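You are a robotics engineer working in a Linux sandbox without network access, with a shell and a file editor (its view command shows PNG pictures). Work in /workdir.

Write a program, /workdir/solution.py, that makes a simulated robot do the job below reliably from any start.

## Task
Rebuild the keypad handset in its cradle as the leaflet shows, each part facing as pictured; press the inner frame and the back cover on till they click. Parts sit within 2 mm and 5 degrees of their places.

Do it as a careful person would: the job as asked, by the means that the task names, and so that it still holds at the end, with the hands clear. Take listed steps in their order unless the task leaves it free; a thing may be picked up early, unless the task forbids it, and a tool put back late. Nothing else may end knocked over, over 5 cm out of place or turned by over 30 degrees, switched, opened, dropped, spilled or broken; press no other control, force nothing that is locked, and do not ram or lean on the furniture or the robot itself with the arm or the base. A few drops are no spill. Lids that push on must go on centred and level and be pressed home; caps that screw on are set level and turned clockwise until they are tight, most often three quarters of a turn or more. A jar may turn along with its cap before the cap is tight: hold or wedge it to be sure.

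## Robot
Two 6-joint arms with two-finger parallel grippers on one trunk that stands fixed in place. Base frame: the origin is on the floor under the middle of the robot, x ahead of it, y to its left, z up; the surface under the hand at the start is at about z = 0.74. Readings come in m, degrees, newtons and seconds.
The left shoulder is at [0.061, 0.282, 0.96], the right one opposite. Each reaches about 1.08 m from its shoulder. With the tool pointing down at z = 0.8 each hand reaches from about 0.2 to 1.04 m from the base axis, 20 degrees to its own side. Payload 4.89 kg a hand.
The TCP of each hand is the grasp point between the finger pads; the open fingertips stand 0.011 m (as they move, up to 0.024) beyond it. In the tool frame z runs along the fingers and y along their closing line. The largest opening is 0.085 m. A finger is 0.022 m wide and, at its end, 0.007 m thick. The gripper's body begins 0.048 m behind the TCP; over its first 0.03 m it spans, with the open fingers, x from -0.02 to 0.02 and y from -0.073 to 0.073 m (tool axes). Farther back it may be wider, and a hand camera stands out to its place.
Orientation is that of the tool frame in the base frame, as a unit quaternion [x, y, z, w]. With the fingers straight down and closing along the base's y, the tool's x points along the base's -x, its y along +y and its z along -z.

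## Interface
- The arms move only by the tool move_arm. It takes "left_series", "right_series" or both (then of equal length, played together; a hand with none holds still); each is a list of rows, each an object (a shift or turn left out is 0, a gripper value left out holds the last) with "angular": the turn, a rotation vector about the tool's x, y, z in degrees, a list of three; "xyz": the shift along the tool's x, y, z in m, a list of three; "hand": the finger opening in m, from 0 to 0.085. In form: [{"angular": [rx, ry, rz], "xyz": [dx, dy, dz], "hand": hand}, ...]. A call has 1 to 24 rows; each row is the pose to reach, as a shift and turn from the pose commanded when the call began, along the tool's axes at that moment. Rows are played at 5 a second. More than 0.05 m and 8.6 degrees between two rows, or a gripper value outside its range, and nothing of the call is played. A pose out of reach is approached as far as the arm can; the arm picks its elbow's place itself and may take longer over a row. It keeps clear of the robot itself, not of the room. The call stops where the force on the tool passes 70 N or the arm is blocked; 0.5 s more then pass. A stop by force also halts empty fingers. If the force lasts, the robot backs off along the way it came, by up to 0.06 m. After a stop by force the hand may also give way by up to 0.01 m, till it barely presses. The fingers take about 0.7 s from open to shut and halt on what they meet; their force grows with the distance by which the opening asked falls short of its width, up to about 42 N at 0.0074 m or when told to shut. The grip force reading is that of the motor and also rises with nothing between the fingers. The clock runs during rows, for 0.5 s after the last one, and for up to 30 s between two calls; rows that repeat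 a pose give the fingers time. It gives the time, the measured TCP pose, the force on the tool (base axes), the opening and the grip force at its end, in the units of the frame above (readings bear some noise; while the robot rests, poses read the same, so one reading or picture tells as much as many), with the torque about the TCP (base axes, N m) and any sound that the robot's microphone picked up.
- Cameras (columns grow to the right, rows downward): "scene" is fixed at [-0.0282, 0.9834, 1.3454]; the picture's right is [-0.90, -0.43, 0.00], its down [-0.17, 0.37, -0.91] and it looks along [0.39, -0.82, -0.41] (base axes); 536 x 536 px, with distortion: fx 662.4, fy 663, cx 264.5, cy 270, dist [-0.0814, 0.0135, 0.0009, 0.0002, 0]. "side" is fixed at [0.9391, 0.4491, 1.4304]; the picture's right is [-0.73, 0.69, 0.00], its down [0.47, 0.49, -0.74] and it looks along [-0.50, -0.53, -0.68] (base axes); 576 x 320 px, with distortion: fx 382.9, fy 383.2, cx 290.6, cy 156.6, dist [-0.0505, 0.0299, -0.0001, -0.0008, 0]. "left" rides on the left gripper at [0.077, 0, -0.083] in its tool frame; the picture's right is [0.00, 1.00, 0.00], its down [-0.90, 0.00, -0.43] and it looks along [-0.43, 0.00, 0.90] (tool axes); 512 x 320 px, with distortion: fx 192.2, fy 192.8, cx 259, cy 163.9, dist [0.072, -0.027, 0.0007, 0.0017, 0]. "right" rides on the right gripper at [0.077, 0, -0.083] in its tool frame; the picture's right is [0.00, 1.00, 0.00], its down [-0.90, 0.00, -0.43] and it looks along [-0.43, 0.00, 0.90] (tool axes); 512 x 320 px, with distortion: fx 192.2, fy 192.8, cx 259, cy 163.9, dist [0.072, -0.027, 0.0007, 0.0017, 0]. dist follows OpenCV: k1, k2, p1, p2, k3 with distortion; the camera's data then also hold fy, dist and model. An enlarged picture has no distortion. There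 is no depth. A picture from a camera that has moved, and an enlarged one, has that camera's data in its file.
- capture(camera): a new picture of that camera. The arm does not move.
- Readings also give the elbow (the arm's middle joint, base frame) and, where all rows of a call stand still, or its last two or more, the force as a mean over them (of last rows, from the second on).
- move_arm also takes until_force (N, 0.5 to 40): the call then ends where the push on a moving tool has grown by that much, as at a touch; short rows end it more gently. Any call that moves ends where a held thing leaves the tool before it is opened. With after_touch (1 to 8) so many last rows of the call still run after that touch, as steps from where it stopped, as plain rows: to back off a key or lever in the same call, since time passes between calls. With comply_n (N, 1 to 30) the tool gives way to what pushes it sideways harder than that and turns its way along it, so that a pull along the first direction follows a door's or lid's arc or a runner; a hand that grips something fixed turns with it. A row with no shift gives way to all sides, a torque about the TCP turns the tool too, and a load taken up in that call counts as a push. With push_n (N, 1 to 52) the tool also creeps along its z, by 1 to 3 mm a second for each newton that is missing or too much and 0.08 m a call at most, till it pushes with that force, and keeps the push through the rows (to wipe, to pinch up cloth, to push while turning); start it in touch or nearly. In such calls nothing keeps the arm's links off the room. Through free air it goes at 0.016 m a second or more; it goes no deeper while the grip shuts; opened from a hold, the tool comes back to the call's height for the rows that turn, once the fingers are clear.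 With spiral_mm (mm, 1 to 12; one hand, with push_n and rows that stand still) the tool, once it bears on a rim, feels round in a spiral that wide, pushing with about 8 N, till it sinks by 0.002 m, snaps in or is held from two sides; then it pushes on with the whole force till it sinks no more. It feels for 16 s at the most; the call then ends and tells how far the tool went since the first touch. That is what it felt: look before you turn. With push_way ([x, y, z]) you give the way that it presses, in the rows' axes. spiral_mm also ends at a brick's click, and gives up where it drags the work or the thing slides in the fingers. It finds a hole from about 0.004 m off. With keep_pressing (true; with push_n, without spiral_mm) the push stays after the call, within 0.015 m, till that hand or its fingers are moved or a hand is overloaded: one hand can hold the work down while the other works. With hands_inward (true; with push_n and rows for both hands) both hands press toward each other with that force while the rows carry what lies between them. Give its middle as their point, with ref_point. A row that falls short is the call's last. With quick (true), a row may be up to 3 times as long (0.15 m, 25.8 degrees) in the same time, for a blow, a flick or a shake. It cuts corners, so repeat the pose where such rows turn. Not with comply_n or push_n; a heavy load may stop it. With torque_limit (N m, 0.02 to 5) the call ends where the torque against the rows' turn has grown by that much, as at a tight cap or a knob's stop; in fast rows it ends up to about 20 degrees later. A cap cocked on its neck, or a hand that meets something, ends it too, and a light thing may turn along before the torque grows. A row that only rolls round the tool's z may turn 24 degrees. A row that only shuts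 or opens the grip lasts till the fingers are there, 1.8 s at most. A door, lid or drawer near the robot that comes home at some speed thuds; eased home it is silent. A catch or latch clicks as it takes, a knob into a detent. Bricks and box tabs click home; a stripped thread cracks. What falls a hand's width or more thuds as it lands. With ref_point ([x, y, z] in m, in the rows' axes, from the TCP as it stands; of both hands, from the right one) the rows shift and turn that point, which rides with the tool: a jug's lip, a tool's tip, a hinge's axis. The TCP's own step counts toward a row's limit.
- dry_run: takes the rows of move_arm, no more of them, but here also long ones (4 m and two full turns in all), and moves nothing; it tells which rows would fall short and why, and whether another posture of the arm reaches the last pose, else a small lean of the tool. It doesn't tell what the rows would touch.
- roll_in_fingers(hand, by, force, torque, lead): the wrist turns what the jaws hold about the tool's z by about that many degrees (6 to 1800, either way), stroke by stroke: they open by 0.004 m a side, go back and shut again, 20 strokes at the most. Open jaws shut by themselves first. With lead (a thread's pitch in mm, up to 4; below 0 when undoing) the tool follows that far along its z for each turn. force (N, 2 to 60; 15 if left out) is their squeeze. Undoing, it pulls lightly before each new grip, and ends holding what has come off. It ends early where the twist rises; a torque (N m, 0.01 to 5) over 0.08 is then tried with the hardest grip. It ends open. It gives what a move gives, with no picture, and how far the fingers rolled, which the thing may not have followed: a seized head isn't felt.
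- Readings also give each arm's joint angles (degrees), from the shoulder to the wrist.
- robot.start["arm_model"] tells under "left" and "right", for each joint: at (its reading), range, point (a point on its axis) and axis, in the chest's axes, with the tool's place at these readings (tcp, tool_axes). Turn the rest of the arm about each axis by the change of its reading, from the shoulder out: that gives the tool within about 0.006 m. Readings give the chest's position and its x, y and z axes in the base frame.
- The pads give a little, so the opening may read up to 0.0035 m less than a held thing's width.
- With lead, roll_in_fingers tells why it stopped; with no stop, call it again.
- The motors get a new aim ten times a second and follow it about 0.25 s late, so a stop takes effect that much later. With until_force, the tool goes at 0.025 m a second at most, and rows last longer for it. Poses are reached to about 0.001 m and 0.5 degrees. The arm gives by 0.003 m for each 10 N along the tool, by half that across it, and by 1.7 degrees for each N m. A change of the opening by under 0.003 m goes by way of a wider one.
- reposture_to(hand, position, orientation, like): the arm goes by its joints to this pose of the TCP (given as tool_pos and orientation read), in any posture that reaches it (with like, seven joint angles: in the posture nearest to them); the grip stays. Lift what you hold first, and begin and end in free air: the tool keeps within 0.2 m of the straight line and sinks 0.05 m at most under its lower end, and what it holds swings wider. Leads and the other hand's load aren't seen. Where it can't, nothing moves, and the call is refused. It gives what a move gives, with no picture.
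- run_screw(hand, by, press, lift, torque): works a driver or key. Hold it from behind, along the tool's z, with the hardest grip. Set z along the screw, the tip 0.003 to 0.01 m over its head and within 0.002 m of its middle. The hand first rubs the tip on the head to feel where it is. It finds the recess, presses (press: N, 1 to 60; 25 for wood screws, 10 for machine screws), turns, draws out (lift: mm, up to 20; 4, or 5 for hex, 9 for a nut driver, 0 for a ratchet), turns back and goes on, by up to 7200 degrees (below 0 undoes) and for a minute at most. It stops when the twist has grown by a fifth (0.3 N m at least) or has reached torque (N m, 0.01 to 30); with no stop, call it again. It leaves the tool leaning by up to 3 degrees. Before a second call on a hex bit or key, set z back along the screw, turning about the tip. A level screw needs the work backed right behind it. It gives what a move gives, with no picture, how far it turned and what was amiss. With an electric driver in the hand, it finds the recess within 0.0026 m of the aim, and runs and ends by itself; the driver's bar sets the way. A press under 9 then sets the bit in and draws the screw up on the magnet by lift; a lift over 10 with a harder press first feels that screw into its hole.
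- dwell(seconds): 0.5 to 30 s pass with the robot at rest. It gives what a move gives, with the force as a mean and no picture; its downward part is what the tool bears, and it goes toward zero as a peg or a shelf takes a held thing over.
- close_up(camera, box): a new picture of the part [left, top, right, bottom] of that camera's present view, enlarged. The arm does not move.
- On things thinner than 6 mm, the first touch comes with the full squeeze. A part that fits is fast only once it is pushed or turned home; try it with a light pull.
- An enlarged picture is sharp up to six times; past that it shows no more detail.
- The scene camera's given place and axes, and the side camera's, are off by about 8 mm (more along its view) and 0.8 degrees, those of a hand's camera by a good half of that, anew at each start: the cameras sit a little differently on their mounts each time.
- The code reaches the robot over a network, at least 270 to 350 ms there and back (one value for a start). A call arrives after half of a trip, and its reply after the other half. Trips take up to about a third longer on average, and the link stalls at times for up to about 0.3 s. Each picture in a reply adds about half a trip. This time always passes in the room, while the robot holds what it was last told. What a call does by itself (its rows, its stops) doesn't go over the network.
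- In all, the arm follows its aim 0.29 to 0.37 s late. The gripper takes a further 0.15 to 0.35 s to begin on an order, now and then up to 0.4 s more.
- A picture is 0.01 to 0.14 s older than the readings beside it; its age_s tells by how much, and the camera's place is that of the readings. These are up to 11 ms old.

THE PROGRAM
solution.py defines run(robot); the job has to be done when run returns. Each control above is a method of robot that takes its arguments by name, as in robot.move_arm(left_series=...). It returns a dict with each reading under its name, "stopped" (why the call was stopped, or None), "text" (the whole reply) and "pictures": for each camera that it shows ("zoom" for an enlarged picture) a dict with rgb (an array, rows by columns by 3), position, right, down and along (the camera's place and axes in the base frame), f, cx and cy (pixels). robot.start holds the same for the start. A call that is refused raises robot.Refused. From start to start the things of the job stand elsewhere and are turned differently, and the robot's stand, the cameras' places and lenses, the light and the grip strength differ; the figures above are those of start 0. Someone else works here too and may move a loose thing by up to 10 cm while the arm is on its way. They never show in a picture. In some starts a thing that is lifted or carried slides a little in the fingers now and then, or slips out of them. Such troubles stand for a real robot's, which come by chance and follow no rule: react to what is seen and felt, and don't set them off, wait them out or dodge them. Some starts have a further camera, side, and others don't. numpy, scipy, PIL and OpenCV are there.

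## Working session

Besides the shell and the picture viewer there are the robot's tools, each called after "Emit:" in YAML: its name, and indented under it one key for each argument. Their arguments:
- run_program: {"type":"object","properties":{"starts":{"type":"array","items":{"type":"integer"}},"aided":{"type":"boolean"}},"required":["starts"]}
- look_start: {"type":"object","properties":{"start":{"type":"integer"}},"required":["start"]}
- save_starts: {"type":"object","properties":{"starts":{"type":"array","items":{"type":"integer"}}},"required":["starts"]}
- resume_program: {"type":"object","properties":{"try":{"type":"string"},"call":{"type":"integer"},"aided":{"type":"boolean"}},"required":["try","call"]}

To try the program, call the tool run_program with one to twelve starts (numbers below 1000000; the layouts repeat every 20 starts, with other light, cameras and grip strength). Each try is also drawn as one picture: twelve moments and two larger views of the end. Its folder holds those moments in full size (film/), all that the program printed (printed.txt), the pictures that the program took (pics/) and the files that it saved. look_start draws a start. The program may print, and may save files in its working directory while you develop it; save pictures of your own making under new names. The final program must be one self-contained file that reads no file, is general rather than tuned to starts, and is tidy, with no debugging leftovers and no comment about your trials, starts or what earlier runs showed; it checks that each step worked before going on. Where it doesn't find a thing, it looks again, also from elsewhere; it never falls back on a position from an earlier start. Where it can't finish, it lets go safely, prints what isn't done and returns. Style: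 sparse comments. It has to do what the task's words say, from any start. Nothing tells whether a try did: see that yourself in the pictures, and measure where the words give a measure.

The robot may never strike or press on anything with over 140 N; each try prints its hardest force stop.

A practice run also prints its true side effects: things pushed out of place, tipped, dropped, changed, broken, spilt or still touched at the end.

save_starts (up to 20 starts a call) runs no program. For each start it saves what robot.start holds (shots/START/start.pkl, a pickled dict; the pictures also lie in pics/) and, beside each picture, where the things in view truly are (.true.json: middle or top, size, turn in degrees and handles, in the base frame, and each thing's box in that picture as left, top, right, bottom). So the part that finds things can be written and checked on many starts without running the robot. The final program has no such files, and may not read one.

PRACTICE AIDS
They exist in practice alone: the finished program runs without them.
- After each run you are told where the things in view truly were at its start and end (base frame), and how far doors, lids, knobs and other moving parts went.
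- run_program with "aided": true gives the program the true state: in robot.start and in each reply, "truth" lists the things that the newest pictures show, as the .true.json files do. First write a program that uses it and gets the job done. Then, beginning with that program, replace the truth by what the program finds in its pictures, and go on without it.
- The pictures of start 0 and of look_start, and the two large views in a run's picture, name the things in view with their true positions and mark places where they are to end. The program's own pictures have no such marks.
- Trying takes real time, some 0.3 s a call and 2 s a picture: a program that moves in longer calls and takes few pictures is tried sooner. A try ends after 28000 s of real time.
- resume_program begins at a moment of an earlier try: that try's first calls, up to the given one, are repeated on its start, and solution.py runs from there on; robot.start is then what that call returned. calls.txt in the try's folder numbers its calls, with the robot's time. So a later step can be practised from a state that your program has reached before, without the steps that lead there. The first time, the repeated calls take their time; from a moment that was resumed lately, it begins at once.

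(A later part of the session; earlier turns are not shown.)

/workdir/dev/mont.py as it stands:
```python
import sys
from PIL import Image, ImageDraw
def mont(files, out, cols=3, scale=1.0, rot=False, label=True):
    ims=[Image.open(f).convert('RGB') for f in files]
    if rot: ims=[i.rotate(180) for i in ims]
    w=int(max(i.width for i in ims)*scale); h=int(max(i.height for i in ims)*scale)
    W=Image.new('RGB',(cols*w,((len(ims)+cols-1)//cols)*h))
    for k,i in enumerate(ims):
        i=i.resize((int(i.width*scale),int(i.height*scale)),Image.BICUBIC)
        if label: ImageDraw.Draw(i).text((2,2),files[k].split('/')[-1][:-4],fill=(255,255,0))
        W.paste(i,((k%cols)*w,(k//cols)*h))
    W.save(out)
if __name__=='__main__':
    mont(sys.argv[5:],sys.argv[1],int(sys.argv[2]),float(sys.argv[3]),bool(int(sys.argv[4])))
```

```bash
cd /workdir; cat dev/vision.py
```

```text
"""Rebuilds the keypad handset in its cradle. Lengths are in mm, angles in degrees."""
import cv2
import numpy as np
from scipy.ndimage import gaussian_filter1d
from scipy.optimize import least_squares, minimize
from scipy.spatial.transform import Rotation


# ---------------------------------------------------------------- geometry

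class Pose:
    def __init__(self, p=(0, 0, 0), R=np.eye(3)):
        self.p, self.R = np.array(p, float), np.array(R, float)

    def __mul__(self, other):
        return Pose(self.R @ other.p + self.p, self.R @ other.R)

    def __call__(self, points):
        return np.asarray(points, float) @ self.R.T + self.p

    def inv(self):
        return Pose(-self.R.T @ self.p, self.R.T)

    def moved(self, x=0.0, y=0.0, z=0.0):
        return Pose(self.p + (x, y, z), self.R)

    @property
    def yaw(self):
        return np.degrees(np.arctan2(self.R[1, 0] - self.R[0, 1], self.R[0, 0] + self.R[1, 1]))

    @property
    def tilt(self):
        return np.degrees(np.arccos(np.clip(self.R[2, 2], -1, 1)))

    @property
    def turn(self):
        return Rotation.from_matrix(self.R).as_rotvec(degrees=True)


def pose(x=0.0, y=0.0, z=0.0, rx=0.0, ry=0.0, rz=0.0):
    return Pose((x, y, z), Rotation.from_rotvec((rx, ry, rz), degrees=True).as_matrix())


def wrap(angle, period=360.0):
    return (angle + period / 2) % period - period / 2


def norm(v):
    return float(np.linalg.norm(v))


# ---------------------------------------------------------------- the parts
# A part's frame has x toward the handset's top, y to the left, and z up from its underside.

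MAT, BLUE, DARK, GOLD = (95, 160, 115), (62, 98, 185), (58, 58, 58), (240, 195, 100)
WHITE, ORANGE, RED, GREY = (235, 232, 220), (235, 145, 60), (228, 85, 72), (130, 130, 130)


def box(x, y, lx, ly, corner=0.0):
    a, b = lx / 2, ly / 2
    ring = [(a, b - corner), (a - corner, b), (corner - a, b), (-a, b - corner)]
    return np.array(ring + [(-u, -v) for u, v in ring]) + (x, y)


def oval(x, y, rx, ry=None):
    t = np.linspace(0, 2 * np.pi, 48, endpoint=False)
    return np.stack([x + rx * np.cos(t), y + (ry or rx) * np.sin(t)], 1)


class Part:
    """Coloured patches (outline, height, colour, sharp); the first is the part's own outline."""

    def __init__(self, name, size, patches, period=360, rim=None, ground=MAT, hidden=()):
        self.name, self.size, self.patches, self.period = name, np.array(size, float), patches, period
        self.face = patches[0][1]
        self.radius = norm(self.size[:2]) / 2
        self.rim, self.mark, self.starts = rim, self, [pose()]
        self._sample_edges(ground, hidden)

    def paint(self, scale, yaw=0.0, margin=2.0, ground=MAT):
        turn = pose(rz=yaw).R[:2, :2]
        half = np.ceil((np.abs(self.patches[0][0] @ turn.T).max(0) + margin) * scale).astype(int)
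        rows, cols = 2 * half + 1
        fine = 4
        image = np.full((rows * fine, cols * fine, 3), ground, np.uint8)
        mask = np.zeros(image.shape[:2], np.uint8)
        for outline, _, colour, _ in self.patches:
            corners = (outline @ turn.T * scale + half + 0.5) * fine - 0.5
            corners = [np.round(corners[:, ::-1] * 16).astype(np.int32)]
            cv2.fillPoly(image, corners, colour, shift=4)
            cv2.fillPoly(mask, corners, 255, shift=4)
        shrink = lambda a: cv2.resize(a, (cols, rows), interpolation=cv2.INTER_AREA).astype(np.float32)
        return shrink(image), shrink(mask) / 255, half

    def _sample_edges(self, ground, hidden):
        image, _, half = self.paint(8, ground=ground)
        colour_at = lambda q: image[tuple(np.round(q * 8 + half).astype(int).T)]
        found = []
        for index, (outline, z, _, sharp) in enumerate(self.patches):
            if not sharp:
                continue
            closed = np.vstack([outline, outline[:1]])
            way = np.r_[0, np.cumsum(np.linalg.norm(np.diff(closed, axis=0), axis=1))]
            at = lambda s: np.stack([np.interp(s % way[-1], way, closed[:, k]) for k in (0, 1)], 1)
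            s = np.arange(0.1, way[-1], np.clip(way[-1] / 50, 0.5, 2.0))
            q, before, after = at(s), at(s - 0.35), at(s + 0.35)
            tangent = (after - before) / np.linalg.norm(after - before, axis=1)[:, None]
            normal = tangent[:, ::-1] * (1, -1)
            step = colour_at(q - 0.35 * normal) - colour_at(q + 0.35 * normal)
            keep = (np.linalg.norm(before + after - 2 * q, axis=1) < 0.15) & (np.linalg.norm(step, axis=1) > 30)
            found.append(np.c_[q, np.full(len(q), z), normal, np.zeros(len(q)), step, np.full(len(q), index)][keep])
        found = np.vstack(found)
        for middle, half in hidden:
            found = found[(np.abs(found[:, :2] - middle) > half).any(1)]
        self.points, self.normals, self.steps, self.owner = found[:, :3], found[:, 3:6], found[:, 6:9], found[:, 9]

    def edges_from(self, eye):
        """Edge points as seen from eye, and which are clear: a wall shows its foot or its top, or mirrors."""
        points, clear = self.points.copy(), np.ones(len(self.points), bool)
        if self.rim:
            own = self.owner == 0
            facing = np.einsum('ij,ij->i', eye - points, self.normals)[own] / abs(eye[2])
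            points[own, 2] = np.where(facing > 0, *self.rim)
            clear[own] = (facing < 0.02) | (facing > 0.3) | (self.face < 10)
        return points, clear


SHELL = Part('front shell', (116, 50, 9), [
    (box(0, 0, 116, 50, 3), 2.0, BLUE, False), (box(19.55, 0, 38.8, 32.9, 0.2), 2.0, DARK, True),
    (box(48.5, 0, 1.8, 10), 2.0, DARK, False)] + [
    (box(-10.1 - 7.9 * i, y, 6.8, 11, 0.3), 2.0, DARK, True) for i in range(5) for y in (-12, 0, 12)])
EARPIECE = Part('earpiece', (8, 15, 2.6), [
    (box(0, 0, 8, 15, 1.3), 2.6, DARK, False), (box(0, 0, 5.2, 7.6, 0.4), 2.6, (195, 195, 192), True)] + [
    (box(0, y, 3.3, 1.65), 2.6, GOLD, True) for y in (-5.8, 5.8)], period=180)
DISPLAY = Part('display', (44, 36, 2.8), [
    (box(0, 0, 44, 36, 0.5), 2.8, (208, 206, 200), True), (box(-15.5, 0, 11.9, 22), 2.8, ORANGE, True),
    (box(-12.55, 0, 2.7, 17.1), 2.8, (230, 190, 100), False), (box(3, 0, 6.4, 18.2), 2.8, (250, 250, 248), True),
    (box(3.2, 0, 4.6, 15.6), 2.8, (150, 150, 148), False), (box(12.5, 0, 4, 20.5), 2.8, (155, 154, 150), False)],
    rim=(0.3, 2.4))
KEYPAD = Part('keypad', (42, 38, 2.8), [
    (box(0, 0, 42, 38, 1.5), 2.8, WHITE, False), (box(15.1, 13, 5.9, 8.4, 0.5), 2.8, (80, 175, 100), True),
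    (box(15.1, -13, 5.9, 8.4, 0.5), 2.8, RED, True), (oval(15.2, 0, 5.1, 6.5), 2.8, GREY, False),
    (oval(15.2, 0, 4.4, 5.8), 2.8, WHITE, True)] + [
    (oval(5.2 - 7.27 * i, y, 1.15), 2.8, (115, 115, 115), True) for i in range(4) for y in (-12, 0, 12)])
PINS = [(49, 17), (49, -17), (-51, 15), (-51, -15)]
BOARD = Part('main board', (108.4, 44, 1.2), [
    (box(0.15, 0, 108.4, 44, 1.5), 1.2, (62, 135, 82), False), (box(7.7, 0, 19.7, 31.7, 0.3), 1.2, WHITE, True),
    (box(-14.6, 5.65, 18.6, 20.3, 0.3), 1.2, WHITE, True), (box(-12.4, -11.95, 9.9, 9.7), 1.2, DARK, True),
    (box(-50.35, 0, 7.4, 10.6), 1.2, WHITE, True)] + [
    (oval(x, y, 3.15), 1.2, GOLD, True) for x, y in PINS] + [
    (oval(x, y, 1.9), 1.2, (45, 85, 60), False) for x, y in PINS])
MOTOR = Part('vibration motor', (12, 12, 3.2), [
    (oval(0, 0, 6), 3.2, (205, 205, 200), False), (oval(0, 0, 4.45), 3.2, RED, True)], period=0)
RING = [(oval(0, 0, 2.58), 6.7, (140, 135, 130), True), (oval(0, 0, 2.02), 6.7, (35, 35, 35), True)]
CAMERA = Part('camera', (10, 10, 6.7), [(box(0, 0, 9.8, 9.8, 0.5), 4.2, (45, 45, 45), True)] + RING,
              period=90, rim=(0.2, 3.9))
# Its black body does not show between the fingers or in its socket.
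CAMERA.mark = Part('lens', (10, 10, 6.7), [(box(0, 0, 9.8, 9.8, 0.5), 4.2, (45, 45, 45), False)] + RING, period=0)
FRAME = Part('inner frame', (112, 46, 8), [
    (box(0, 0, 112, 46, 2.5), 1.0, GREY, False), (box(39.8, 0, 28.8, 16.2), 1.0, (55, 115, 75), False),
    (box(-4.35, 0, 25.2, 15.3), 1.0, (68, 68, 70), True), (box(14.2, 0, 4.8, 12), 1.0, (175, 175, 170), False)] + [
    (box(x, y, 2.6, 2.5), 1.0, GOLD, True) for x in (1.1, -6.8) for y in (-3.95, 0, 3.95)] + [
    (oval(x, y, 1.9), 1.0, (50, 95, 65), True) for x, y in PINS])
SPEAKER = Part('loudspeaker', (14, 20, 3.6), [
    (box(0, 0, 14, 20, 1.5), 3.6, DARK, False), (oval(0, 0, 5.36, 7.65), 3.6, (220, 178, 85), True),
    (oval(0, 0, 2.8, 4.0), 3.6, (110, 110, 110), True)], period=180)
SIM = Part('SIM card', (25, 15, 0.8), [
    (np.array([(12.5, -4.5), (12.5, 7.5), (-12.5, 7.5), (-12.5, -7.5), (9.5, -7.5)]), 0.8, (250, 155, 65), True),
    (box(9.6, 2.05, 3.4, 8.9, 0.2), 0.8, (250, 248, 245), True), (box(1.2, 0.1, 5, 7.6), 0.8, (252, 215, 180), False)],
    ground=GREY)
BATTERY = Part('battery', (53, 34, 5), [
    (box(0, 0, 53, 34, 0.8), 5.0, DARK, False), (box(-2.3, 0, 47.4, 32.6, 0.4), 5.0, (220, 182, 50), True)] + [
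    (box(24.05, y, 2.5, 2.5, 0.2), 5.0, GOLD, True) for y in (12.2, 8.65, 5.1)] + [
    (box(17, -10.4, 5.6, 2.2), 5.0, DARK, True)])
COVER = Part('back cover', (116, 50, 14), [
    (box(0, 0, 116, 50, 3.5), 14.0, BLUE, True), (oval(47.65, 0, 4.62), 14.1, (190, 190, 190), True),
    (oval(47.65, 0, 3.58), 14.1, (30, 40, 45), True), (box(5, 0, 3.6, 22), 14.0, (130, 150, 205), False)] + [
    (box(-46.8 + 2.333 * i, 2.25 * j - 7.875, 1.25, 1.25), 14.0, (45, 60, 115), True)
    for i in range(4) for j in range(8)], rim=(0.0, 13.2), ground=GREY)
# A fit may catch on the wrong row of keys, contacts or holes, so it starts from several places.
SHELL.starts += [pose(x) for x in (-7.9, -4, 4, 7.9)]
FRAME.starts += [pose(x, y) for x in (-3.5, 0, 3.5) for y in (-3.9, 0, 3.9) if x or y]
COVER.starts += [pose(x, y) for x, y in ((2, 0), (-2, 0), (0, 1.6), (0, -1.6))]


# ---------------------------------------------------------------- seeing

class View:
    """A picture, the pose of the camera that took it, and its lens."""

    def __init__(self, picture, eye):
        self.rgb, self.eye = picture['rgb'].astype(np.float32), eye
        self.f = np.array([picture['f'], picture.get('fy', picture['f'])])
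        self.centre = np.array([picture['cx'], picture['cy']])
        self.dist = picture.get('dist')

    def project(self, points, eye=None):
        q = (eye or self.eye).inv()(points)
        uv = q[..., :2] / np.maximum(q[..., 2:], 1.0)
        if self.dist is not None:
            k1, k2, p1, p2, k3 = self.dist
            x, y = uv[..., 0], uv[..., 1]
            r2 = np.minimum(x * x + y * y, 3.0)
            k = 1 + r2 * (k1 + r2 * (k2 + r2 * k3))
            uv = np.stack([x * k + 2 * p1 * x * y + p2 * (r2 + 2 * x * x),
                           y * k + 2 * p2 * x * y + p1 * (r2 + 2 * y * y)], -1)
        return uv * self.f + self.centre

    def sample(self, points):
        uv = self.project(points).astype(np.float32)
        rows, cols = self.rgb.shape[:2]
        inside = (uv[..., 0] > 0) & (uv[..., 0] < cols - 1) & (uv[..., 1] > 0) & (uv[..., 1] < rows - 1)
        return cv2.remap(self.rgb, uv[..., 0], uv[..., 1], cv2.INTER_LINEAR, borderMode=cv2.BORDER_REPLICATE), inside

    def plan(self, plane, half, scale):
        """The picture laid onto a plane; rows run along its x and columns along its y."""
        u, v = (np.arange(-round(h * scale), round(h * scale) + 1) / scale for h in half)
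        u, v = np.meshgrid(u, v, indexing='ij')
        return self.sample(plane(np.stack([u, v, 0 * u], -1)))


def find_edges(part, place, view, reach):
    """For each edge point in view, the nearest strong step of the right colours across it."""
    points, seen = part.edges_from(place.inv()(view.eye.p))
    tangents = np.cross((0, 0, 1), part.normals)
    pixel = norm(view.eye.p - place.p) / view.f[0]
    gap = max(0.05, pixel / 3)
    blur = max(0.1, 0.8 * pixel)
    across = np.arange(-round((reach + 2 * blur) / gap), round((reach + 2 * blur) / gap) + 1) * gap
    profile = 0.0
    for along in (-0.2, 0.0, 0.2):
        line = (points + along * tangents)[:, None] + across[:, None] * part.normals[:, None]
        colours, inside = view.sample(place(line))
        profile, seen = profile + colours / 3, seen & inside[:, len(across) // 2]
    signal = np.einsum('ijk,ik->ij', profile, part.steps) / (part.steps ** 2).sum(1)[:, None]
    slope = -gaussian_filter1d(signal, blur / gap, axis=1, order=1, mode='nearest') * 3.5 * blur / gap
    peaks = (slope[:, 1:-1] >= slope[:, :-2]) & (slope[:, 1:-1] > slope[:, 2:]) & (np.abs(across[1:-1]) <= reach)
    merit = np.where(peaks, np.minimum(slope[:, 1:-1], 0.9) * (1 - 0.4 * (across[1:-1] / reach) ** 2), 0)
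    best, rows = merit.argmax(1) + 1, np.arange(len(points))
    a, b, c = slope[rows, best - 1], slope[rows, best], slope[rows, best + 1]
    offset = across[best] + gap * np.clip((a - c) / np.minimum(2 * (a - 2 * b + c), -1e-9), -1, 1)
    hit = seen & (merit.max(1) > 0.18)
    at = points + offset[:, None] * part.normals
    uv = view.project(place(at))
    run = view.project(place(at + 0.1 * tangents)) - uv
    normal = run[:, ::-1] * (1, -1) / np.linalg.norm(run, axis=1)[:, None] * pixel
    return points[hit], uv[hit], normal[hit], seen, hit, offset


def misfit(view, edges, place, eye=None):
    points, uv, normal = edges[:3]
    return np.einsum('ij,ij->i', view.project(place(points), eye) - uv, normal)


LEVEL = (30, 30, 0.001, 0.001, 0.001, 30)
NEAR = (30, 30, 1, 1, 1, 30)
FLAT = (30, 30, 10, 0.001, 0.001, 30)
FREE = (30, 30, 10, 10, 10, 30)


def fit(part, guess, views, freedom=LEVEL, reach=2.0):
    """Refines a pose on the part's edges in one or two views. Gives it with the share of edges that agree."""
    return max((refine(part, guess * start, views, freedom, reach) for start in part.starts), key=lambda f: f[1])


def refine(part, guess, views, freedom, reach):
    freedom = np.array([*freedom, 1.0])
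    if not part.period:
        freedom[3:6] = np.minimum(freedom[3:6], (2, 2, 0.001))
    # The rays of two views may pass each other by up to 1 mm.
    aside = np.cross(views[0].eye.p - guess.p, views[-1].eye.p - guess.p)
    aside /= max(norm(aside), 1e-6)
    places = lambda y: [(guess * pose(*y[:6])).moved(*(aside * np.tanh(y[6]) * k)) for k in (-0.5, 0.5)]
    x = np.zeros(7)
    for span in (reach, reach / 2, 0.6, 0.4):
        edges = [find_edges(part, place, view, span) for view, place in zip(views, places(x))]
        if sum(len(e[0]) for e in edges) < 8:
            return guess, 0.0

        def errors(y):
            off = np.concatenate([misfit(*each) for each in zip(views, edges, places(y))]) / (span / 4)
            return np.r_[off / (1 + off ** 2) ** 0.35, 2 * y / freedom]

        x = least_squares(errors, x, x_scale=np.minimum(freedom, 1), max_nfev=20).x
    agree = [(np.abs(misfit(v, e, place)) < 0.25).sum() / max(e[3].sum(), 0.3 * len(part.points))
             for v, e, place in zip(views, edges, places(x))]
    return guess * pose(*x[:6]), float(min(agree))


GLARES = (0.0, 0.45)


def match(part, view, plane, half, yaws=None, count=1, scale=None):
    """The best places of the part's face in a plane, as (likeness, pose), by template search."""
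    scale = scale or float(np.clip(24 / part.radius, 0.6, 2.5))
    if yaws is None:
        yaws = np.arange(0, part.period or 1, np.clip(200 / part.radius, 4, 15))
    sharp = max(1, round(view.f[0] / norm(view.eye.p - plane.p) / scale))
    rows, cols = (2 * round((h + part.radius + 3) * scale) + 1 for h in half)
    image, _ = view.plan(plane, ((rows * sharp - 1) / 2 / sharp / scale, (cols * sharp - 1) / 2 / sharp / scale),
                         scale * sharp)
    image = cv2.resize(image, (cols, rows), interpolation=cv2.INTER_AREA)
    image = tones(image)
    best, angle = np.full((rows, cols), -1.0), np.zeros((rows, cols))
    for yaw in yaws:
        template, mask, (r, c) = part.paint(scale, yaw)
        weight = np.maximum(mask, 0.35 * cv2.dilate(mask, np.ones((3, 3)), iterations=max(1, round(1.5 * scale))))
        template = cv2.GaussianBlur(template, (0, 0), 0.6)
        glare = (255 - template) * (template.max(-1, keepdims=True) / 255) ** 2
        score = np.full((rows, cols), -1.0)
        score[r:rows - r, c:cols - c] = np.max([likeness(image, tones(template + k * glare), weight)
                                                for k in GLARES], 0)
        angle[score > best] = yaw
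        best = np.maximum(best, score)
    found = []
    for _ in range(count):
        r, c = np.unravel_index(best.argmax(), best.shape)
        where = plane * pose((r - rows // 2) / scale, (c - cols // 2) / scale, -part.face, rz=angle[r, c])
        found.append((float(best[r, c]), where))
        cv2.circle(best, (int(c), int(r)), round(part.size[:2].min() * scale * 0.7), -1.0, -1)
    return found


def search(part, guess, view, spread, freedom, swing=12):
    """The best fit to one view near guess, as (pose, share of edges that agree)."""
    yaws = np.linspace(-swing, swing, 2 * round(swing / 3) + 1) if part.period else [0]
    place = match(part, view, guess * pose(z=part.face), (spread, spread), yaws)[0][1]
    return fit(part, place, [view], freedom)


def crossing(part, place, views, spread):
    """Moves a pose that fits the first view along its ray, to where the second view shows the part."""
    face = (0, 0, part.face)
    other = match(part, views[1], place * pose(*face), (spread, spread), [0])[0][1]
    rays = np.stack([place(face) - views[0].eye.p, views[1].eye.p - other(face)], 1)
    along = np.linalg.lstsq(rays, views[1].eye.p - views[0].eye.p, rcond=None)[0][0]
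    return place.moved(*(rays[:, 0] * np.clip(along - 1, -0.25, 0.25)))


LIES = [[pose()], [pose(z=z) for z in (-7, 7, 15)] + [
    pose(z=3, rx=lean * x, ry=lean * y) for lean in (12, 30) for x, y in ((1, 0), (-1, 0), (0, 1), (0, -1))]]


def find(part, guesses, views, spread, swing=12):
    """The part's pose from two views, at whatever height and lean it lies near the guesses; else None."""
    def rate(guess):
        place, score = fit(part, guess, views, FREE)
        return place, score, match(part, views[0], place * pose(z=part.face), (1, 1), [0])[0][0]

    found = [rate(guess) for guess in guesses]
    for lies in LIES:
        for guess in (guess * lie for guess in guesses for lie in lies if part.period or not lie.tilt):
            seen = search(part, guess, views[0], spread, FREE if part.radius > 25 else LEVEL, swing)[0]
            found.append(rate(crossing(part, seen, views, spread)))
        place, score, alike = max(found, key=lambda f: f[1] + f[2] / 2)
        note('find', part.name, len(found), place, score, alike)
        if score > 0.7 and alike > 0.1:
            break
    return place if score > 0.5 and score + alike / 2 > 0.6 else None


def tones(rgb):
    """Log brightness and two colour differences, which light and shade change little."""
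    r, g, b = np.moveaxis(np.log(rgb + 25), -1, 0)
    return np.stack([(r + g + b) / 4, r - g, b - g], -1).astype(np.float32)


def likeness(image, template, weight):
    """1 for a perfect match. A change of brightness or colour cast over the whole patch costs little."""
    total = weight.sum()
    slide = lambda a, b: cv2.matchTemplate(np.ascontiguousarray(a), np.ascontiguousarray(b), cv2.TM_CCORR) / total
    mean = (template * weight[..., None]).sum((0, 1)) / total
    centred = template - mean
    spread = ((centred ** 2).sum(-1) * weight).sum() / total
    means = np.stack([slide(image[..., k], weight) for k in range(3)], -1)
    variance = slide((image ** 2).sum(-1), weight) - (means ** 2).sum(-1)
    error = variance + spread - 2 * slide(image, centred * weight[..., None])
    error += ((means - mean) ** 2 * (0.25, 0.6, 0.6)).sum(-1)
    return 1 - error / (variance + spread + 0.01)
```

```bash
cd /workdir; ls runs | tail -30; ls runs/035_start51 | head -30; cat dev/show.sh; grep -n "DROP\|RESULT earpiece\|load\|gripped" runs/035_start51/log.txt | head -20; for d in runs/035_start*; do echo $d; grep -m1 DROP $d/log.txt; grep -m1 "RESULT earpiece" $d/log.txt; done
```

```text
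030_start47
031_start41
032_start42
032_start45
033_start40
033_start41
033_start42
033_start43
033_start44
033_start45
033_start46
033_start47
034_start40
034_start41
034_start42
034_start44
034_start45
034_start47
035_start48
035_start49
035_start50
035_start51
035_start52
035_start53
035_start54
035_start55
035_start56
035_start57
035_start58
035_start59
calls.txt
film
film.png
log.txt
pics
printed.txt
solution.py
trace.txt
v000.png
v001.png
v002.png
v003.png
v004.png
v005.png
v006.png
v007.png
v008.png
v009.png
v010.png
v011.png
v012.png
v013.png
v014.png
v015.png
v016.png
v017.png
v018.png
v019.png
v020.png
v021.png
echo "=========== $1 calls $2-$3"; awk -v a=$2 -v b=$3 '{ if ($1 ~ /^[0-9]+$/) n=$1; if (n>=a && n<=b) print }' /workdir/runs/$1/trace.txt | sed -e "s/; the commanded pose is now the measured one//; s/'comply_n': 8, 'until_force': 6/C/; s/'camera': //" | cut -c1-230; awk -v a=$2 -v b=$3 '{ n=substr($1,2)+0; if (n>=a && n<=b) print }' /workdir/runs/$1/log.txt | cut -c1-200
21:[56 v17 114s] gripped 8.10 7.30 4.93
22:[57 v18 114s] load <[ 0.2 -0.3 -0. ] [ 0.    0.   -0.01]> 0.86 8.10
24:[62 v19 122s] DROP <[0.36 0.29 5.88] [ 0.57 -0.4   0.18]> [461.55   0.51 769.66] [0.2 0.3 0.3] None
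28:[69 v21 132s] RESULT earpiece None
31:[73 v23 139s] RESULT earpiece None
86:[181 v76 342s] RESULT earpiece None
89:[188 v78 358s] RESULT earpiece None
129:[265 v115 514s] RESULT earpiece None
132:[271 v117 529s] RESULT earpiece None
189:[384 v172 749s] RESULT earpiece None
192:[390 v174 763s] RESULT earpiece None
247:[500 v227 973s] RESULT earpiece None
250:[506 v229 988s] RESULT earpiece None
290:[584 v266 1146s] RESULT earpiece None
293:[590 v268 1160s] RESULT earpiece None
350:[705 v323 1378s] RESULT earpiece None
353:[711 v325 1393s] RESULT earpiece None
405:[813 v374 1595s] RESULT earpiece None
408:[819 v376 1610s] RESULT earpiece None
448:[898 v413 1776s] RESULT earpiece None
runs/035_start48
[62 v19 125s] DROP <[0.12 0.02 5.19] [ 0.27  0.08 -0.12]> [561.43  49.94 769.13] [-0.8 -0.1 -0.2] None
[69 v21 136s] RESULT earpiece <[-1.99  0.29  1.65] [ 0.11 15.33 -0.65]>
runs/035_start49
[66 v19 134s] DROP <[-0.26  0.09  5.65] [-0.03 -0.24 -0.04]> [561.14   0.12 769.69] [ 1.   1.4 -0.3] None
[73 v21 145s] RESULT earpiece <[-2.05  0.51  1.4 ] [-0.01 14.24 -0.05]>
runs/035_start50
[64 v19 126s] DROP <[ 0.25 -0.04  5.94] [ 0.32 -0.16 -0.05]> [561.43  50.2  769.67] [0.7 0.5 0.5] None
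[71 v21 136s] RESULT earpiece <[-2.21  0.26  1.01] [-0.01 16.01 -0.11]>
runs/035_start51
[62 v19 122s] DROP <[0.36 0.29 5.88] [ 0.57 -0.4   0.18]> [461.55   0.51 769.66] [0.2 0.3 0.3] None
[69 v21 132s] RESULT earpiece None
runs/035_start52
[60 v19 125s] DROP <[0.07 0.05 6.1 ] [0.56 0.08 0.06]> [461.44  49.77 769.98] [0.3 0.2 0.5] None
[67 v21 136s] RESULT earpiece <[0.21 0.24 0.35] [0.21 0.87 1.24]>
runs/035_start53
[61 v19 125s] DROP <[-0.06 -0.16  5.35] [ 0.03  0.4  -0.02]> [461.07  49.59 769.34] [-0.6  0.3  0. ] None
[68 v21 136s] RESULT earpiece <[-2.56 -0.04  1.85] [ 0.4  16.18  2.35]>
runs/035_start54
[61 v19 125s] DROP <[-0.18  0.11  6.07] [ 0.26 -0.08  0.31]> [461.01  50.12 770.05] [ 0.7  0.9 -0.5] None
[68 v21 136s] RESULT earpiece <[ 0.48  0.05 -0.51] [0.28 0.28 1.89]>
runs/035_start55
[59 v19 118s] DROP <[-0.25  0.16  6.65] [-0.08  0.08  0.03]> [461.39  50.35 770.68] [ 1.1 -0.2 -0.1] None
[66 v21 128s] RESULT earpiece <[-0.18 -0.47  0.55] [0.37 0.26 0.34]>
runs/035_start56
[60 v19 122s] DROP <[0.12 0.27 5.44] [ 0.02  0.16 -0.  ]> [461.44  50.16 769.48] [-0.9 -0.1  0.1] None
[67 v21 133s] RESULT earpiece <[0.21 0.39 0.48] [ 0.05  0.02 -0.7 ]>
runs/035_start57
[69 v19 134s] DROP <[ 0.08 -0.01  6.79] [ 0.32  0.57 -0.13]> [511.92  49.8  770.83] [-0.4  0.5  0. ] None
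[76 v21 145s] RESULT earpiece <[0.31 0.08 0.15] [0.55 1.35 0.79]>
runs/035_start58
[61 v19 122s] DROP <[-0.29 -0.08  5.82] [0.13 0.24 0.07]> [510.91  50.   769.8 ] [-0.9  0.1 -0.4] None
[68 v21 132s] RESULT earpiece <[0.34 0.4  0.49] [ 0.23  0.42 -0.66]>
runs/035_start59
[63 v19 127s] DROP <[-0.17  0.3   5.47] [ 0.01  0.41 -0.03]> [461.07  50.6  769.36] [ 0.2 -0.3  0.2] None
[70 v21 138s] RESULT earpiece <[0.21 0.02 0.62] [-0.36  0.17 -0.52]>
```

```bash
cd /workdir; sed -n 1,40p runs/035_start51/log.txt | cut -c1-220; ls shots | head -30; ls
```

```text
[3 v0 6s] shell 0.84 <[417.93   1.59 762.  ] [0. 0. 0.]>
[17 v6 30s] calib view 1.00
[17 v6 30s] calib view 1.00
[17 v6 30s] calib view 1.00
[17 v6 30s] calib view 1.00
[17 v6 30s] calib view 1.00
[17 v6 30s] calib view 1.00
[22 v6 46s] calib [-1.54 -2.61 -1.84  0.4  -0.03 -0.17 -4.24 -1.76 -0.27  0.12] <[412.61   0.15 761.73] [0.   0.   0.13]> 0.07 763.73 [-0.72 -0.09 -0.07]
[37 v12 74s] calib view 1.00
[37 v12 74s] calib view 1.00
[37 v12 74s] calib view 1.00
[37 v12 74s] calib view 1.00
[37 v12 74s] calib view 1.00
[37 v12 74s] calib view 1.00
[42 v12 90s] calib [-1.32  2.26  6.2   0.66  0.03 -0.02  3.01 -1.21  0.1   0.02] <[412.6    0.22 761.83] [ 0.    0.   -0.01]> 0.09 763.83 [ 1.16 -0.56  0.06]
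[45 v13 93s] track <[ 0.08  0.03 -0.  ] [ 0.   -0.   -0.02]> 1.00 [412.68   0.25 761.78]
[47 v14 97s] ---- earpiece ((0.70 [487.13 164.79 754.88] 0) (0.44 [361.93 244.79 754.88] 150) (0.33 [347.53 112.39 754.88] 90))
[51 v16 105s] find earpiece 2 <[488.18 165.34 754.75] [ 0.14 -0.98  0.03]> 1.00 0.94
[51 v16 105s] LIES <[488.11 165.38 754.88] [ 0. -0.  0.]>
[54 v17 110s] before <[488.11 165.21 754.88] [ 0.   -0.   -0.03]> 1.00 True 8.00
[56 v17 114s] gripped 8.10 7.30 4.93
[57 v18 114s] load <[ 0.2 -0.3 -0. ] [ 0.    0.   -0.01]> 0.86 8.10
[61 v19 120s] in hand [-0.24  0.38  0.81] 0.83 0.82 8.10
[62 v19 122s] DROP <[0.36 0.29 5.88] [ 0.57 -0.4   0.18]> [461.55   0.51 769.66] [0.2 0.3 0.3] None
[62 v19 122s] down <[0.36 0.29 5.88] [ 0.57 -0.4   0.18]> [0.2 0.3 0.3] 0
[69 v21 132s] find earpiece 2 <[477.81  -8.21 763.52] [ 0.32 -0.79 -0.27]> 0.39 0.26
[69 v21 132s] find earpiece 13 <[478.13   9.18 763.53] [25.65 -5.93  7.46]> 0.47 0.34
[69 v21 132s] RESULT earpiece None
[73 v23 139s] find earpiece 2 <[478.03  -6.45 763.38] [-0.15 -1.41  0.06]> 0.39 0.26
[73 v23 139s] find earpiece 13 <[478.2    9.17 763.36] [24.67 -3.91  7.35]> 0.45 0.34
[73 v23 139s] RESULT earpiece None
[75 v24 143s] track <[-0.05 -0.18 -0.  ] [ 0.   -0.   -0.04]> 1.00 [412.63   0.07 761.78]
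[77 v25 146s] ---- earpiece ((0.38 [482.6    8.6  754.88] 0) (0.37 [478.6   79.4  754.88] 90) (0.36 [483.    -8.6  754.88] 0))
[81 v27 152s] find earpiece 2 <[482.5    8.47 754.2 ] [-0.75 -0.03 -0.69]> 0.27 0.38
[81 v27 152s] find earpiece 13 <[482.35   6.61 756.6 ] [-32.67  -8.41  -0.91]> 0.31 0.37
[85 v29 159s] find earpiece 2 <[478.59  79.96 753.98] [ 0.76  1.81 89.85]> 0.26 0.37
[85 v29 159s] find earpiece 13 <[478.9   80.88 753.53] [ 17.41 -25.92  89.44]> 0.27 0.37
[89 v31 166s] find earpiece 2 <[481.24  -8.21 759.04] [1.05 0.4  0.7 ]> 0.29 0.35
[89 v31 166s] find earpiece 13 <[482.01  -6.6  757.87] [ 27.17 -11.94   3.49]> 0.30 0.35
[91 v32 171s] ---- earpiece ((0.45 [361.33 244.59 754.88] 150) (0.34 [441.73 109.79 754.88] 0) (0.33 [370.53 112.59 754.88] 90))
0
1
10
11
12
13
14
15
16
17
18
19
2
3
4
5
6
7
8
9
__pycache__
all.txt
dev
pics
runs
shots
solution.py
start0
```

```bash
cd /workdir; python3 dev/mont.py /tmp/m.png 3 1.0 0 runs/035_start51/v013.png runs/035_start51/v016.png runs/035_start51/v018.png runs/035_start51/v019.png runs/035_start51/v020.png runs/035_start51/v021.png runs/035_start52/v020.png runs/035_start52/v021.png runs/035_start51/v007.png; sh dev/show.sh 035_start51 51 69 | cut -c1-200
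```

```text
=========== 035_start51 calls 51-69
51 close_up {'left', 'box': [217, 150, 303, 203]} []
52 108.9 left 12 [-1.3   0.24 -0.19] [-0.03 -0.26 90.02] 0.016 {} -> [488.3 164.5 813.8] [-0.9, 0.4, 0.4] 0.0164 0.1 []
53 110.5 left 3 [ 0.81 -0.19 25.26] [ 0.   -0.16 -0.17] 0.016 {} -> [488.2 164.9 788.3] [0.1, 0.0, 0.3] 0.0164 0.1 []
54 close_up {'left', 'box': [218, 166, 303, 219]} []
55 112.7 left 4 [ 0.26 -0.05 12.03] [0. 0. 0.] None {C} -> [488.3 164.7 776.6] [-0.1, -0.5, 0.3] 0.0164 0.0 []
56 114.4 left 2 [0. 0. 0.] [0. 0. 0.] 0.005 {} -> [488.2 164.7 776.7] [0.2, 0.0, 0.2] 0.0081 7.3 []
57 close_up {'left', 'box': [218, 176, 304, 230]} []
      TRUE small black earpiece [488. 165. 757.] (-90.0, 0)
58 116.4 left 3 [ -0.16   0.09 -25.12] [0. 0. 0.] None {} -> [489.  165.2 801.8] [0.2, -0.6, 0.5] 0.0081 6.5 []
59 118.3 left 5 [-165.21  -28.48    0.73] [0.32 0.32 0.18] None {} -> [460.8  -1.6 802.4] [0.4, 0.4, -0.9] 0.0081 7.4 []
60 119.8 left 3 [1.47 0.22 5.67] [-0.32 -0.32  0.1 ] None {} -> [461.3   0.2 796.3] [0.4, 0.3, -0.3] 0.0081 7.3 []
61 close_up {'left', 'box': [219, 177, 304, 230]} []
      TRUE small black earpiece [461.   1. 776.] (-90.0, 0)
62 121.7 left 2 [-0.2  -0.26  5.4 ] [0. 0. 0.] None {C} -> [461.2  -0.  791.1] [0.2, 0.3, 0.3] 0.0081 6.8 []
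63 123.4 left 2 [0. 0. 0.] [0. 0. 0.] 0.0126 {} -> [461.2  -0.  791.1] [-0.8, -0.5, 0.2] 0.0125 0.0 []
64 125.1 left 4 [ -0.05   0.08 -12.  ] [0. 0. 0.] None {C} -> [461.    0.2 802.7] [-0.3, 0.1, 0.4] 0.0125 0.0 []
65 126.3 left 1 [ -0.05   0.08 -11.08] [0. 0. 0.] None {} -> [460.8   0.5 813.1] [0.6, -0.2, 0.7] 0.0125 0.1 []
66 130.0 left 14 [-0.28  0.39 -0.68] [  0.13   0.51 -89.84] 0.07 {} -> [461.2  -0.2 814.6] [-0.5, -0.2, 0.0] 0.0699 0.0 []
67 close_up {'left', 'box': [218, 154, 304, 207]} []
      TRUE small black earpiece [462.   0. 766.] (-88.0, 168)
68 132.2 left 4 [-44.96   0.6    0.59] [ 0.07 -0.17 -0.3 ] 0.07 {} -> [505.8  -0.8 812.5] [-0.2, -0.7, 0.4] 0.0699 0.1 []
69 close_up {'left', 'box': [220, 95, 305, 148]} []
[51 v16 105s] find earpiece 2 <[488.18 165.34 754.75] [ 0.14 -0.98  0.03]> 1.00 0.94
[51 v16 105s] LIES <[488.11 165.38 754.88] [ 0. -0.  0.]>
[54 v17 110s] before <[488.11 165.21 754.88] [ 0.   -0.   -0.03]> 1.00 True 8.00
[56 v17 114s] gripped 8.10 7.30 4.93
[57 v18 114s] load <[ 0.2 -0.3 -0. ] [ 0.    0.   -0.01]> 0.86 8.10
[61 v19 120s] in hand [-0.24  0.38  0.81] 0.83 0.82 8.10
[62 v19 122s] DROP <[0.36 0.29 5.88] [ 0.57 -0.4   0.18]> [461.55   0.51 769.66] [0.2 0.3 0.3] None
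[62 v19 122s] down <[0.36 0.29 5.88] [ 0.57 -0.4   0.18]> [0.2 0.3 0.3] 0
[69 v21 132s] find earpiece 2 <[477.81  -8.21 763.52] [ 0.32 -0.79 -0.27]> 0.39 0.26
[69 v21 132s] find earpiece 13 <[478.13   9.18 763.53] [25.65 -5.93  7.46]> 0.47 0.34
[69 v21 132s] RESULT earpiece None
```

View /tmp/m.png

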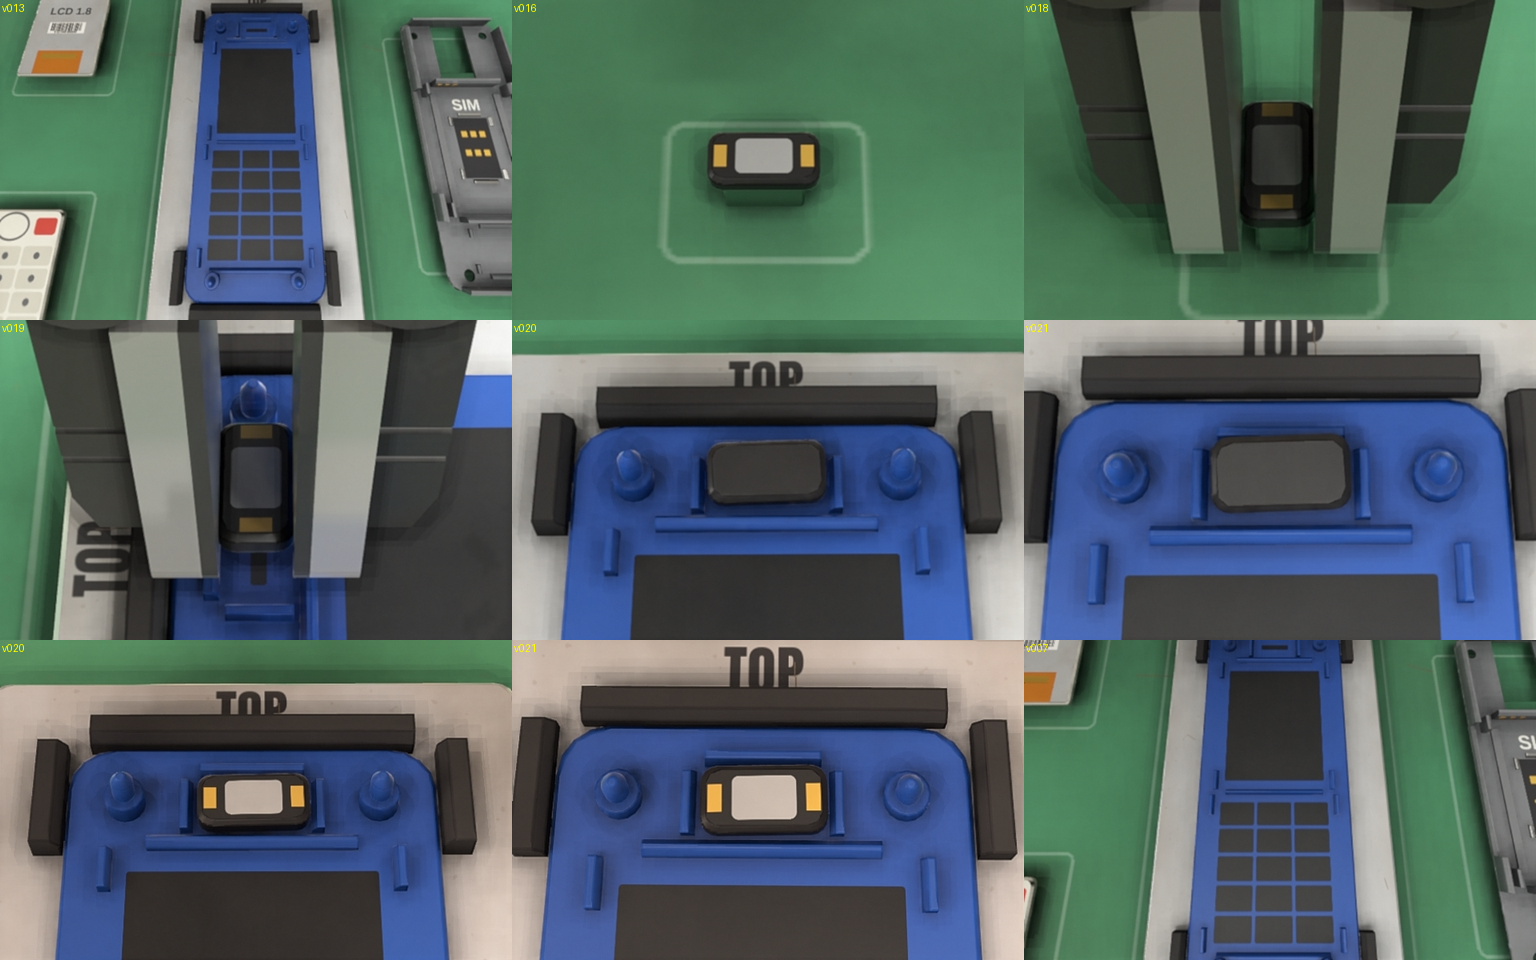

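```bash
cd /workdir; grep -h "SLID" runs/0[23]*/log.txt | cut -c1-100 | head -60; echo; grep -n "Step(EARPIECE\|Step(MOTOR\|Step(CAMERA\|Step(SIM\|Step(SPEAKER" dev/job_v*.py | cut -c1-200
```

```text
[449 v116 694s] SLID [-0.09 -0.03 -4.36] 0.90 0.23 50.00
[452 v117 702s] SLID [-0.11 -0.01 -4.38] 0.90 0.22 50.00
[454 v118 705s] SLID [-0.07 -0.03 -4.48] 0.89 0.25 50.00
[463 v119 720s] SLID [-0.13  0.14 -7.95] 0.90 0.44 50.00
[466 v120 729s] SLID [-0.07  0.13 -7.9 ] 0.90 0.44 50.00
[468 v121 731s] SLID [-0.1   0.21 -7.76] 0.90 0.44 50.00
[483 v122 757s] SLID [ -0.19   0.42 -11.7 ] 0.90 0.44 50.00
[486 v123 765s] SLID [ -0.15   0.68 -10.43] 0.89 0.40 50.00
[201 v52 329s] SLID [-0.05 -1.98  0.78] 0.95 0.51 44.10
[208 v53 340s] SLID [-0.01 -1.93  1.16] 0.91 0.48 44.10
[513 v128 822s] SLID [0.12 0.6  3.14] 0.89 0.14 50.00
[518 v129 834s] SLID [0.15 0.93 4.69] 0.90 0.02 50.00
[520 v130 837s] SLID [0.22 0.89 4.78] 0.86 0.00 50.00
[526 v131 846s] SLID [0.3  1.59 7.97] 0.90 0.09 50.00
[530 v132 856s] SLID [0.39 1.85 9.51] 0.90 0.04 50.00
[532 v133 860s] SLID [0.31 2.   9.81] 0.83 0.02 50.00
[541 v134 874s] SLID [ 0.54  2.49 12.6 ] 0.85 0.08 50.00
[544 v135 881s] SLID [ 0.6   2.89 14.57] 0.88 0.00 50.00
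[519 v131 830s] SLID [ 0.08 -0.23 -1.41] 0.82 0.72 50.10
[521 v132 832s] SLID [ 0.11 -0.34 -1.61] 0.84 0.73 50.10
[529 v133 844s] SLID [-0.02 -0.13 -1.66] 0.82 0.71 50.10
[532 v134 852s] SLID [-0.   -0.28 -2.64] 0.82 0.64 50.10
[534 v135 854s] SLID [ 0.05 -0.37 -2.76] 0.84 0.63 50.10
[544 v136 868s] SLID [-0.02 -0.22 -3.06] 0.83 0.61 50.10
[548 v137 877s] SLID [-0.09 -0.16 -3.6 ] 0.82 0.56 50.10
[939 v216 1525s] SLID [0.09 0.09 1.02] 0.92 0.73 50.20
[945 v217 1534s] SLID [0.09 0.07 1.07] 0.99 0.76 50.20
[951 v218 1547s] SLID [0.04 0.2  1.42] 0.98 0.65 50.20
[197 v52 326s] SLID [-0.09 -2.72 -0.14] 0.97 0.37 44.30
[205 v53 339s] SLID [-0.08 -2.65 -0.25] 0.93 0.36 44.30
[450 v117 724s] SLID [0.   0.16 1.08] 0.94 0.87 33.80
[455 v118 732s] SLID [0.09 0.21 1.8 ] 0.96 0.75 33.80
[459 v119 741s] SLID [0.09 0.22 1.9 ] 0.96 0.73 33.80
[461 v120 744s] SLID [0.07 0.24 2.04] 0.94 0.71 33.80
[465 v121 749s] SLID [0.12 0.27 2.43] 0.95 0.63 33.80
[468 v122 757s] SLID [0.14 0.34 2.89] 0.96 0.55 33.80
[528 v135 876s] SLID [-0.11 -0.14 -5.02] 0.87 0.09 49.80
[531 v136 884s] SLID [-0.08  0.03 -5.05] 0.88 0.10 49.80
[533 v137 886s] SLID [-0.08  0.06 -5.02] 0.88 0.09 49.80
[545 v138 907s] SLID [ -0.21  -0.14 -10.41] 0.86 0.25 49.80
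[549 v139 917s] SLID [ -0.18   0.12 -10.03] 0.87 0.25 49.80
[551 v140 919s] SLID [ -0.19   0.1  -10.07] 0.87 0.24 49.80
[562 v141 939s] SLID [ -0.19  -0.16 -15.43] 0.86 0.26 49.80
[565 v142 947s] SLID [ -0.25  -0.11 -15.55] 0.85 0.26 49.80
[219 v59 354s] SLID [-0.01  0.17 -1.14] 0.97 0.87 43.60
[222 v60 361s] SLID [-0.01  0.24 -1.08] 0.97 0.87 43.60
[310 v75 502s] SLID [-0.02  0.26 -2.2 ] 0.98 0.75 43.70
[380 v89 606s] SLID [ 0.    0.2  -1.48] 0.98 0.84 44.00
[383 v90 613s] SLID [-0.02  0.37 -2.6 ] 0.98 0.72 44.00
[468 v111 758s] SLID [-0.02  0.22 -1.94] 0.99 0.79 44.20
[470 v112 761s] SLID [-0.02  0.22 -1.99] 0.98 0.80 44.20
[475 v113 768s] SLID [-0.03  0.37 -3.57] 0.98 0.64 44.20
[478 v114 775s] SLID [-0.09  0.6  -5.03] 0.97 0.55 44.20
[559 v132 904s] SLID [-0.01  0.18 -1.59] 0.99 0.84 44.30
[562 v133 912s] SLID [-0.02  0.32 -2.82] 0.99 0.71 44.30
[636 v148 1026s] SLID [-0.01  0.28 -2.12] 0.98 0.75 44.20
[216 v57 375s] SLID [-0.03  0.17 -1.04] 0.96 0.86 44.00
[218 v58 378s] SLID [-0.04  0.16 -1.11] 0.97 0.86 44.00
[222 v59 384s] SLID [-0.03  0.21 -1.4 ] 0.96 0.81 44.00
[225 v60 391s] SLID [-0.04  0.25 -1.79] 0.96 0.75 44.00

dev/job_v1.py:20:    Step(EARPIECE, 'left', SHELL, pose(48.5, 0, 2), tip=-0.5, rim=1.6, across=True, stop=2.6),
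dev/job_v1.py:24:    Step(MOTOR, 'left', BOARD, pose(33.25, 0, 1.2), tip=0.1, rim=1.5, stop=1.4),
dev/job_v1.py:25:    Step(CAMERA, 'left', BOARD, pose(47.7, 0, 1.2), tip=1.3, rim=1.5, along=2.8),
dev/job_v1.py:27:    Step(SIM, 'right', FRAME, pose(-4.35, 0, 1), tip=-2.3, rim=1.0, stop=3.3),
dev/job_v1.py:28:    Step(SPEAKER, 'right', FRAME, pose(-43, 0, 1), tip=0.5, rim=1.5, stop=5.0),
dev/job_v2.py:24:    Step(EARPIECE, 'left', SHELL, pose(48.5, 0, 2), tip=-0.5, rim=1.6, across=True, stop=2.6),
dev/job_v2.py:28:    Step(MOTOR, 'left', BOARD, pose(33.25, 0, 1.2), tip=0.1, rim=1.5, stop=1.4),
dev/job_v2.py:29:    Step(CAMERA, 'left', BOARD, pose(47.7, 0, 1.2), tip=1.0, rim=1.5, along=2.8, stop=1.0),
dev/job_v2.py:31:    Step(SIM, 'right', FRAME, pose(-4.35, 0, 1), tip=-2.3, rim=1.0, stop=3.6),
dev/job_v2.py:32:    Step(SPEAKER, 'right', FRAME, pose(-43, 0, 1), tip=0.5, rim=1.5, along=2.5, stop=5.2),
dev/job_v3.py:26:    Step(EARPIECE, 'left', 48.5, 2.0, tip=-2.6, rim=1.6, floor=1.9, across=True, spot=(-1.5, 90)),
dev/job_v3.py:30:    Step(MOTOR, 'left', 33.25, 6.5, tip=-2.0, rim=1.5, floor=1.5),
dev/job_v3.py:31:    Step(CAMERA, 'left', 47.7, 6.5, tip=-1.0, rim=1.5, floor=1.5, along=2.8),
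dev/job_v3.py:33:    Step(SPEAKER, 'right', -43.0, 7.5, tip=-1.6, rim=1.5, floor=7.2, spot=(0, 90)),
dev/job_v3.py:34:    Step(SIM, 'right', -4.35, 7.5, tip=-4.5, rim=1.0, floor=1.4),
dev/job_v4.py:32:    Step(EARPIECE, 'left', 48.5, 2.0, tip=-2.6, rim=1.6, floor=1.9, across=True, spot=(-1.5, 90)),
dev/job_v4.py:36:    Step(MOTOR, 'left', 33.25, 6.5, tip=-2.0, rim=1.5, floor=1.5),
dev/job_v4.py:37:    Step(CAMERA, 'left', 47.7, 6.5, tip=-1.0, rim=1.5, floor=1.5, along=2.8),
dev/job_v4.py:39:    Step(SPEAKER, 'right', -43.0, 7.5, tip=-1.5, rim=1.5, floor=1.3, along=-7.7, lean=30, spot=(0, 90)),
dev/job_v4.py:40:    Step(SIM, 'right', -4.35, 7.5, tip=-4.5, rim=1.4, floor=1.2),
dev/job_v5.py:32:    Step(EARPIECE, 'left', 48.5, 2.0, tip=-2.6, rim=1.6, floor=1.9, spot=(-1.5, 2.8, 90), across=True),
dev/job_v5.py:36:    Step(MOTOR, 'left', 33.25, 6.5, tip=-2.0, rim=1.5, floor=1.5, spot=(0, 3.0, 0)),
dev/job_v5.py:37:    Step(CAMERA, 'left', 47.7, 6.5, tip=-1.0, rim=1.5, floor=1.5, spot=(0, 6.2, 0), along=2.8),
dev/job_v5.py:39:    Step(SPEAKER, 'right', -43.0, 7.5, tip=-1.5, rim=1.5, floor=1.3, spot=(0, 3.95, 90), along=-7.7, lean=30),
dev/job_v5.py:40:    Step(SIM, 'right', -4.35, 7.5, tip=-4.5, rim=1.4, floor=1.2, spot=(0, 1.05, 0)),
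dev/job_v6.py:46:    Step(EARPIECE, 'left', 48.5, 2.0, rim=1.6, floor=1.9, spot=(-1.5, 2.8, 90), tip=-2.6, turn=90),
dev/job_v6.py:50:    Step(MOTOR, 'left', 33.25, 6.5, rim=1.5, floor=1.5, spot=(0, 3.0, 0), tip=-2.0),
dev/job_v6.py:51:    Step(CAMERA, 'left', 47.7, 6.5, rim=1.5, floor=1.5, spot=(0, 6.2, 0), tip=-1.0, along=2.8),
dev/job_v6.py:53:    Step(SPEAKER, 'right', -43.0, 7.5, rim=1.5, floor=1.3, spot=(0, 3.95, 90), tip=-1.5, along=-7.7, lean=30),
dev/job_v6.py:54:    Step(SIM, 'right', -4.35, 7.5, rim=1.4, floor=1.2, spot=(0, 1.05, 0), tip=-4.5),
```

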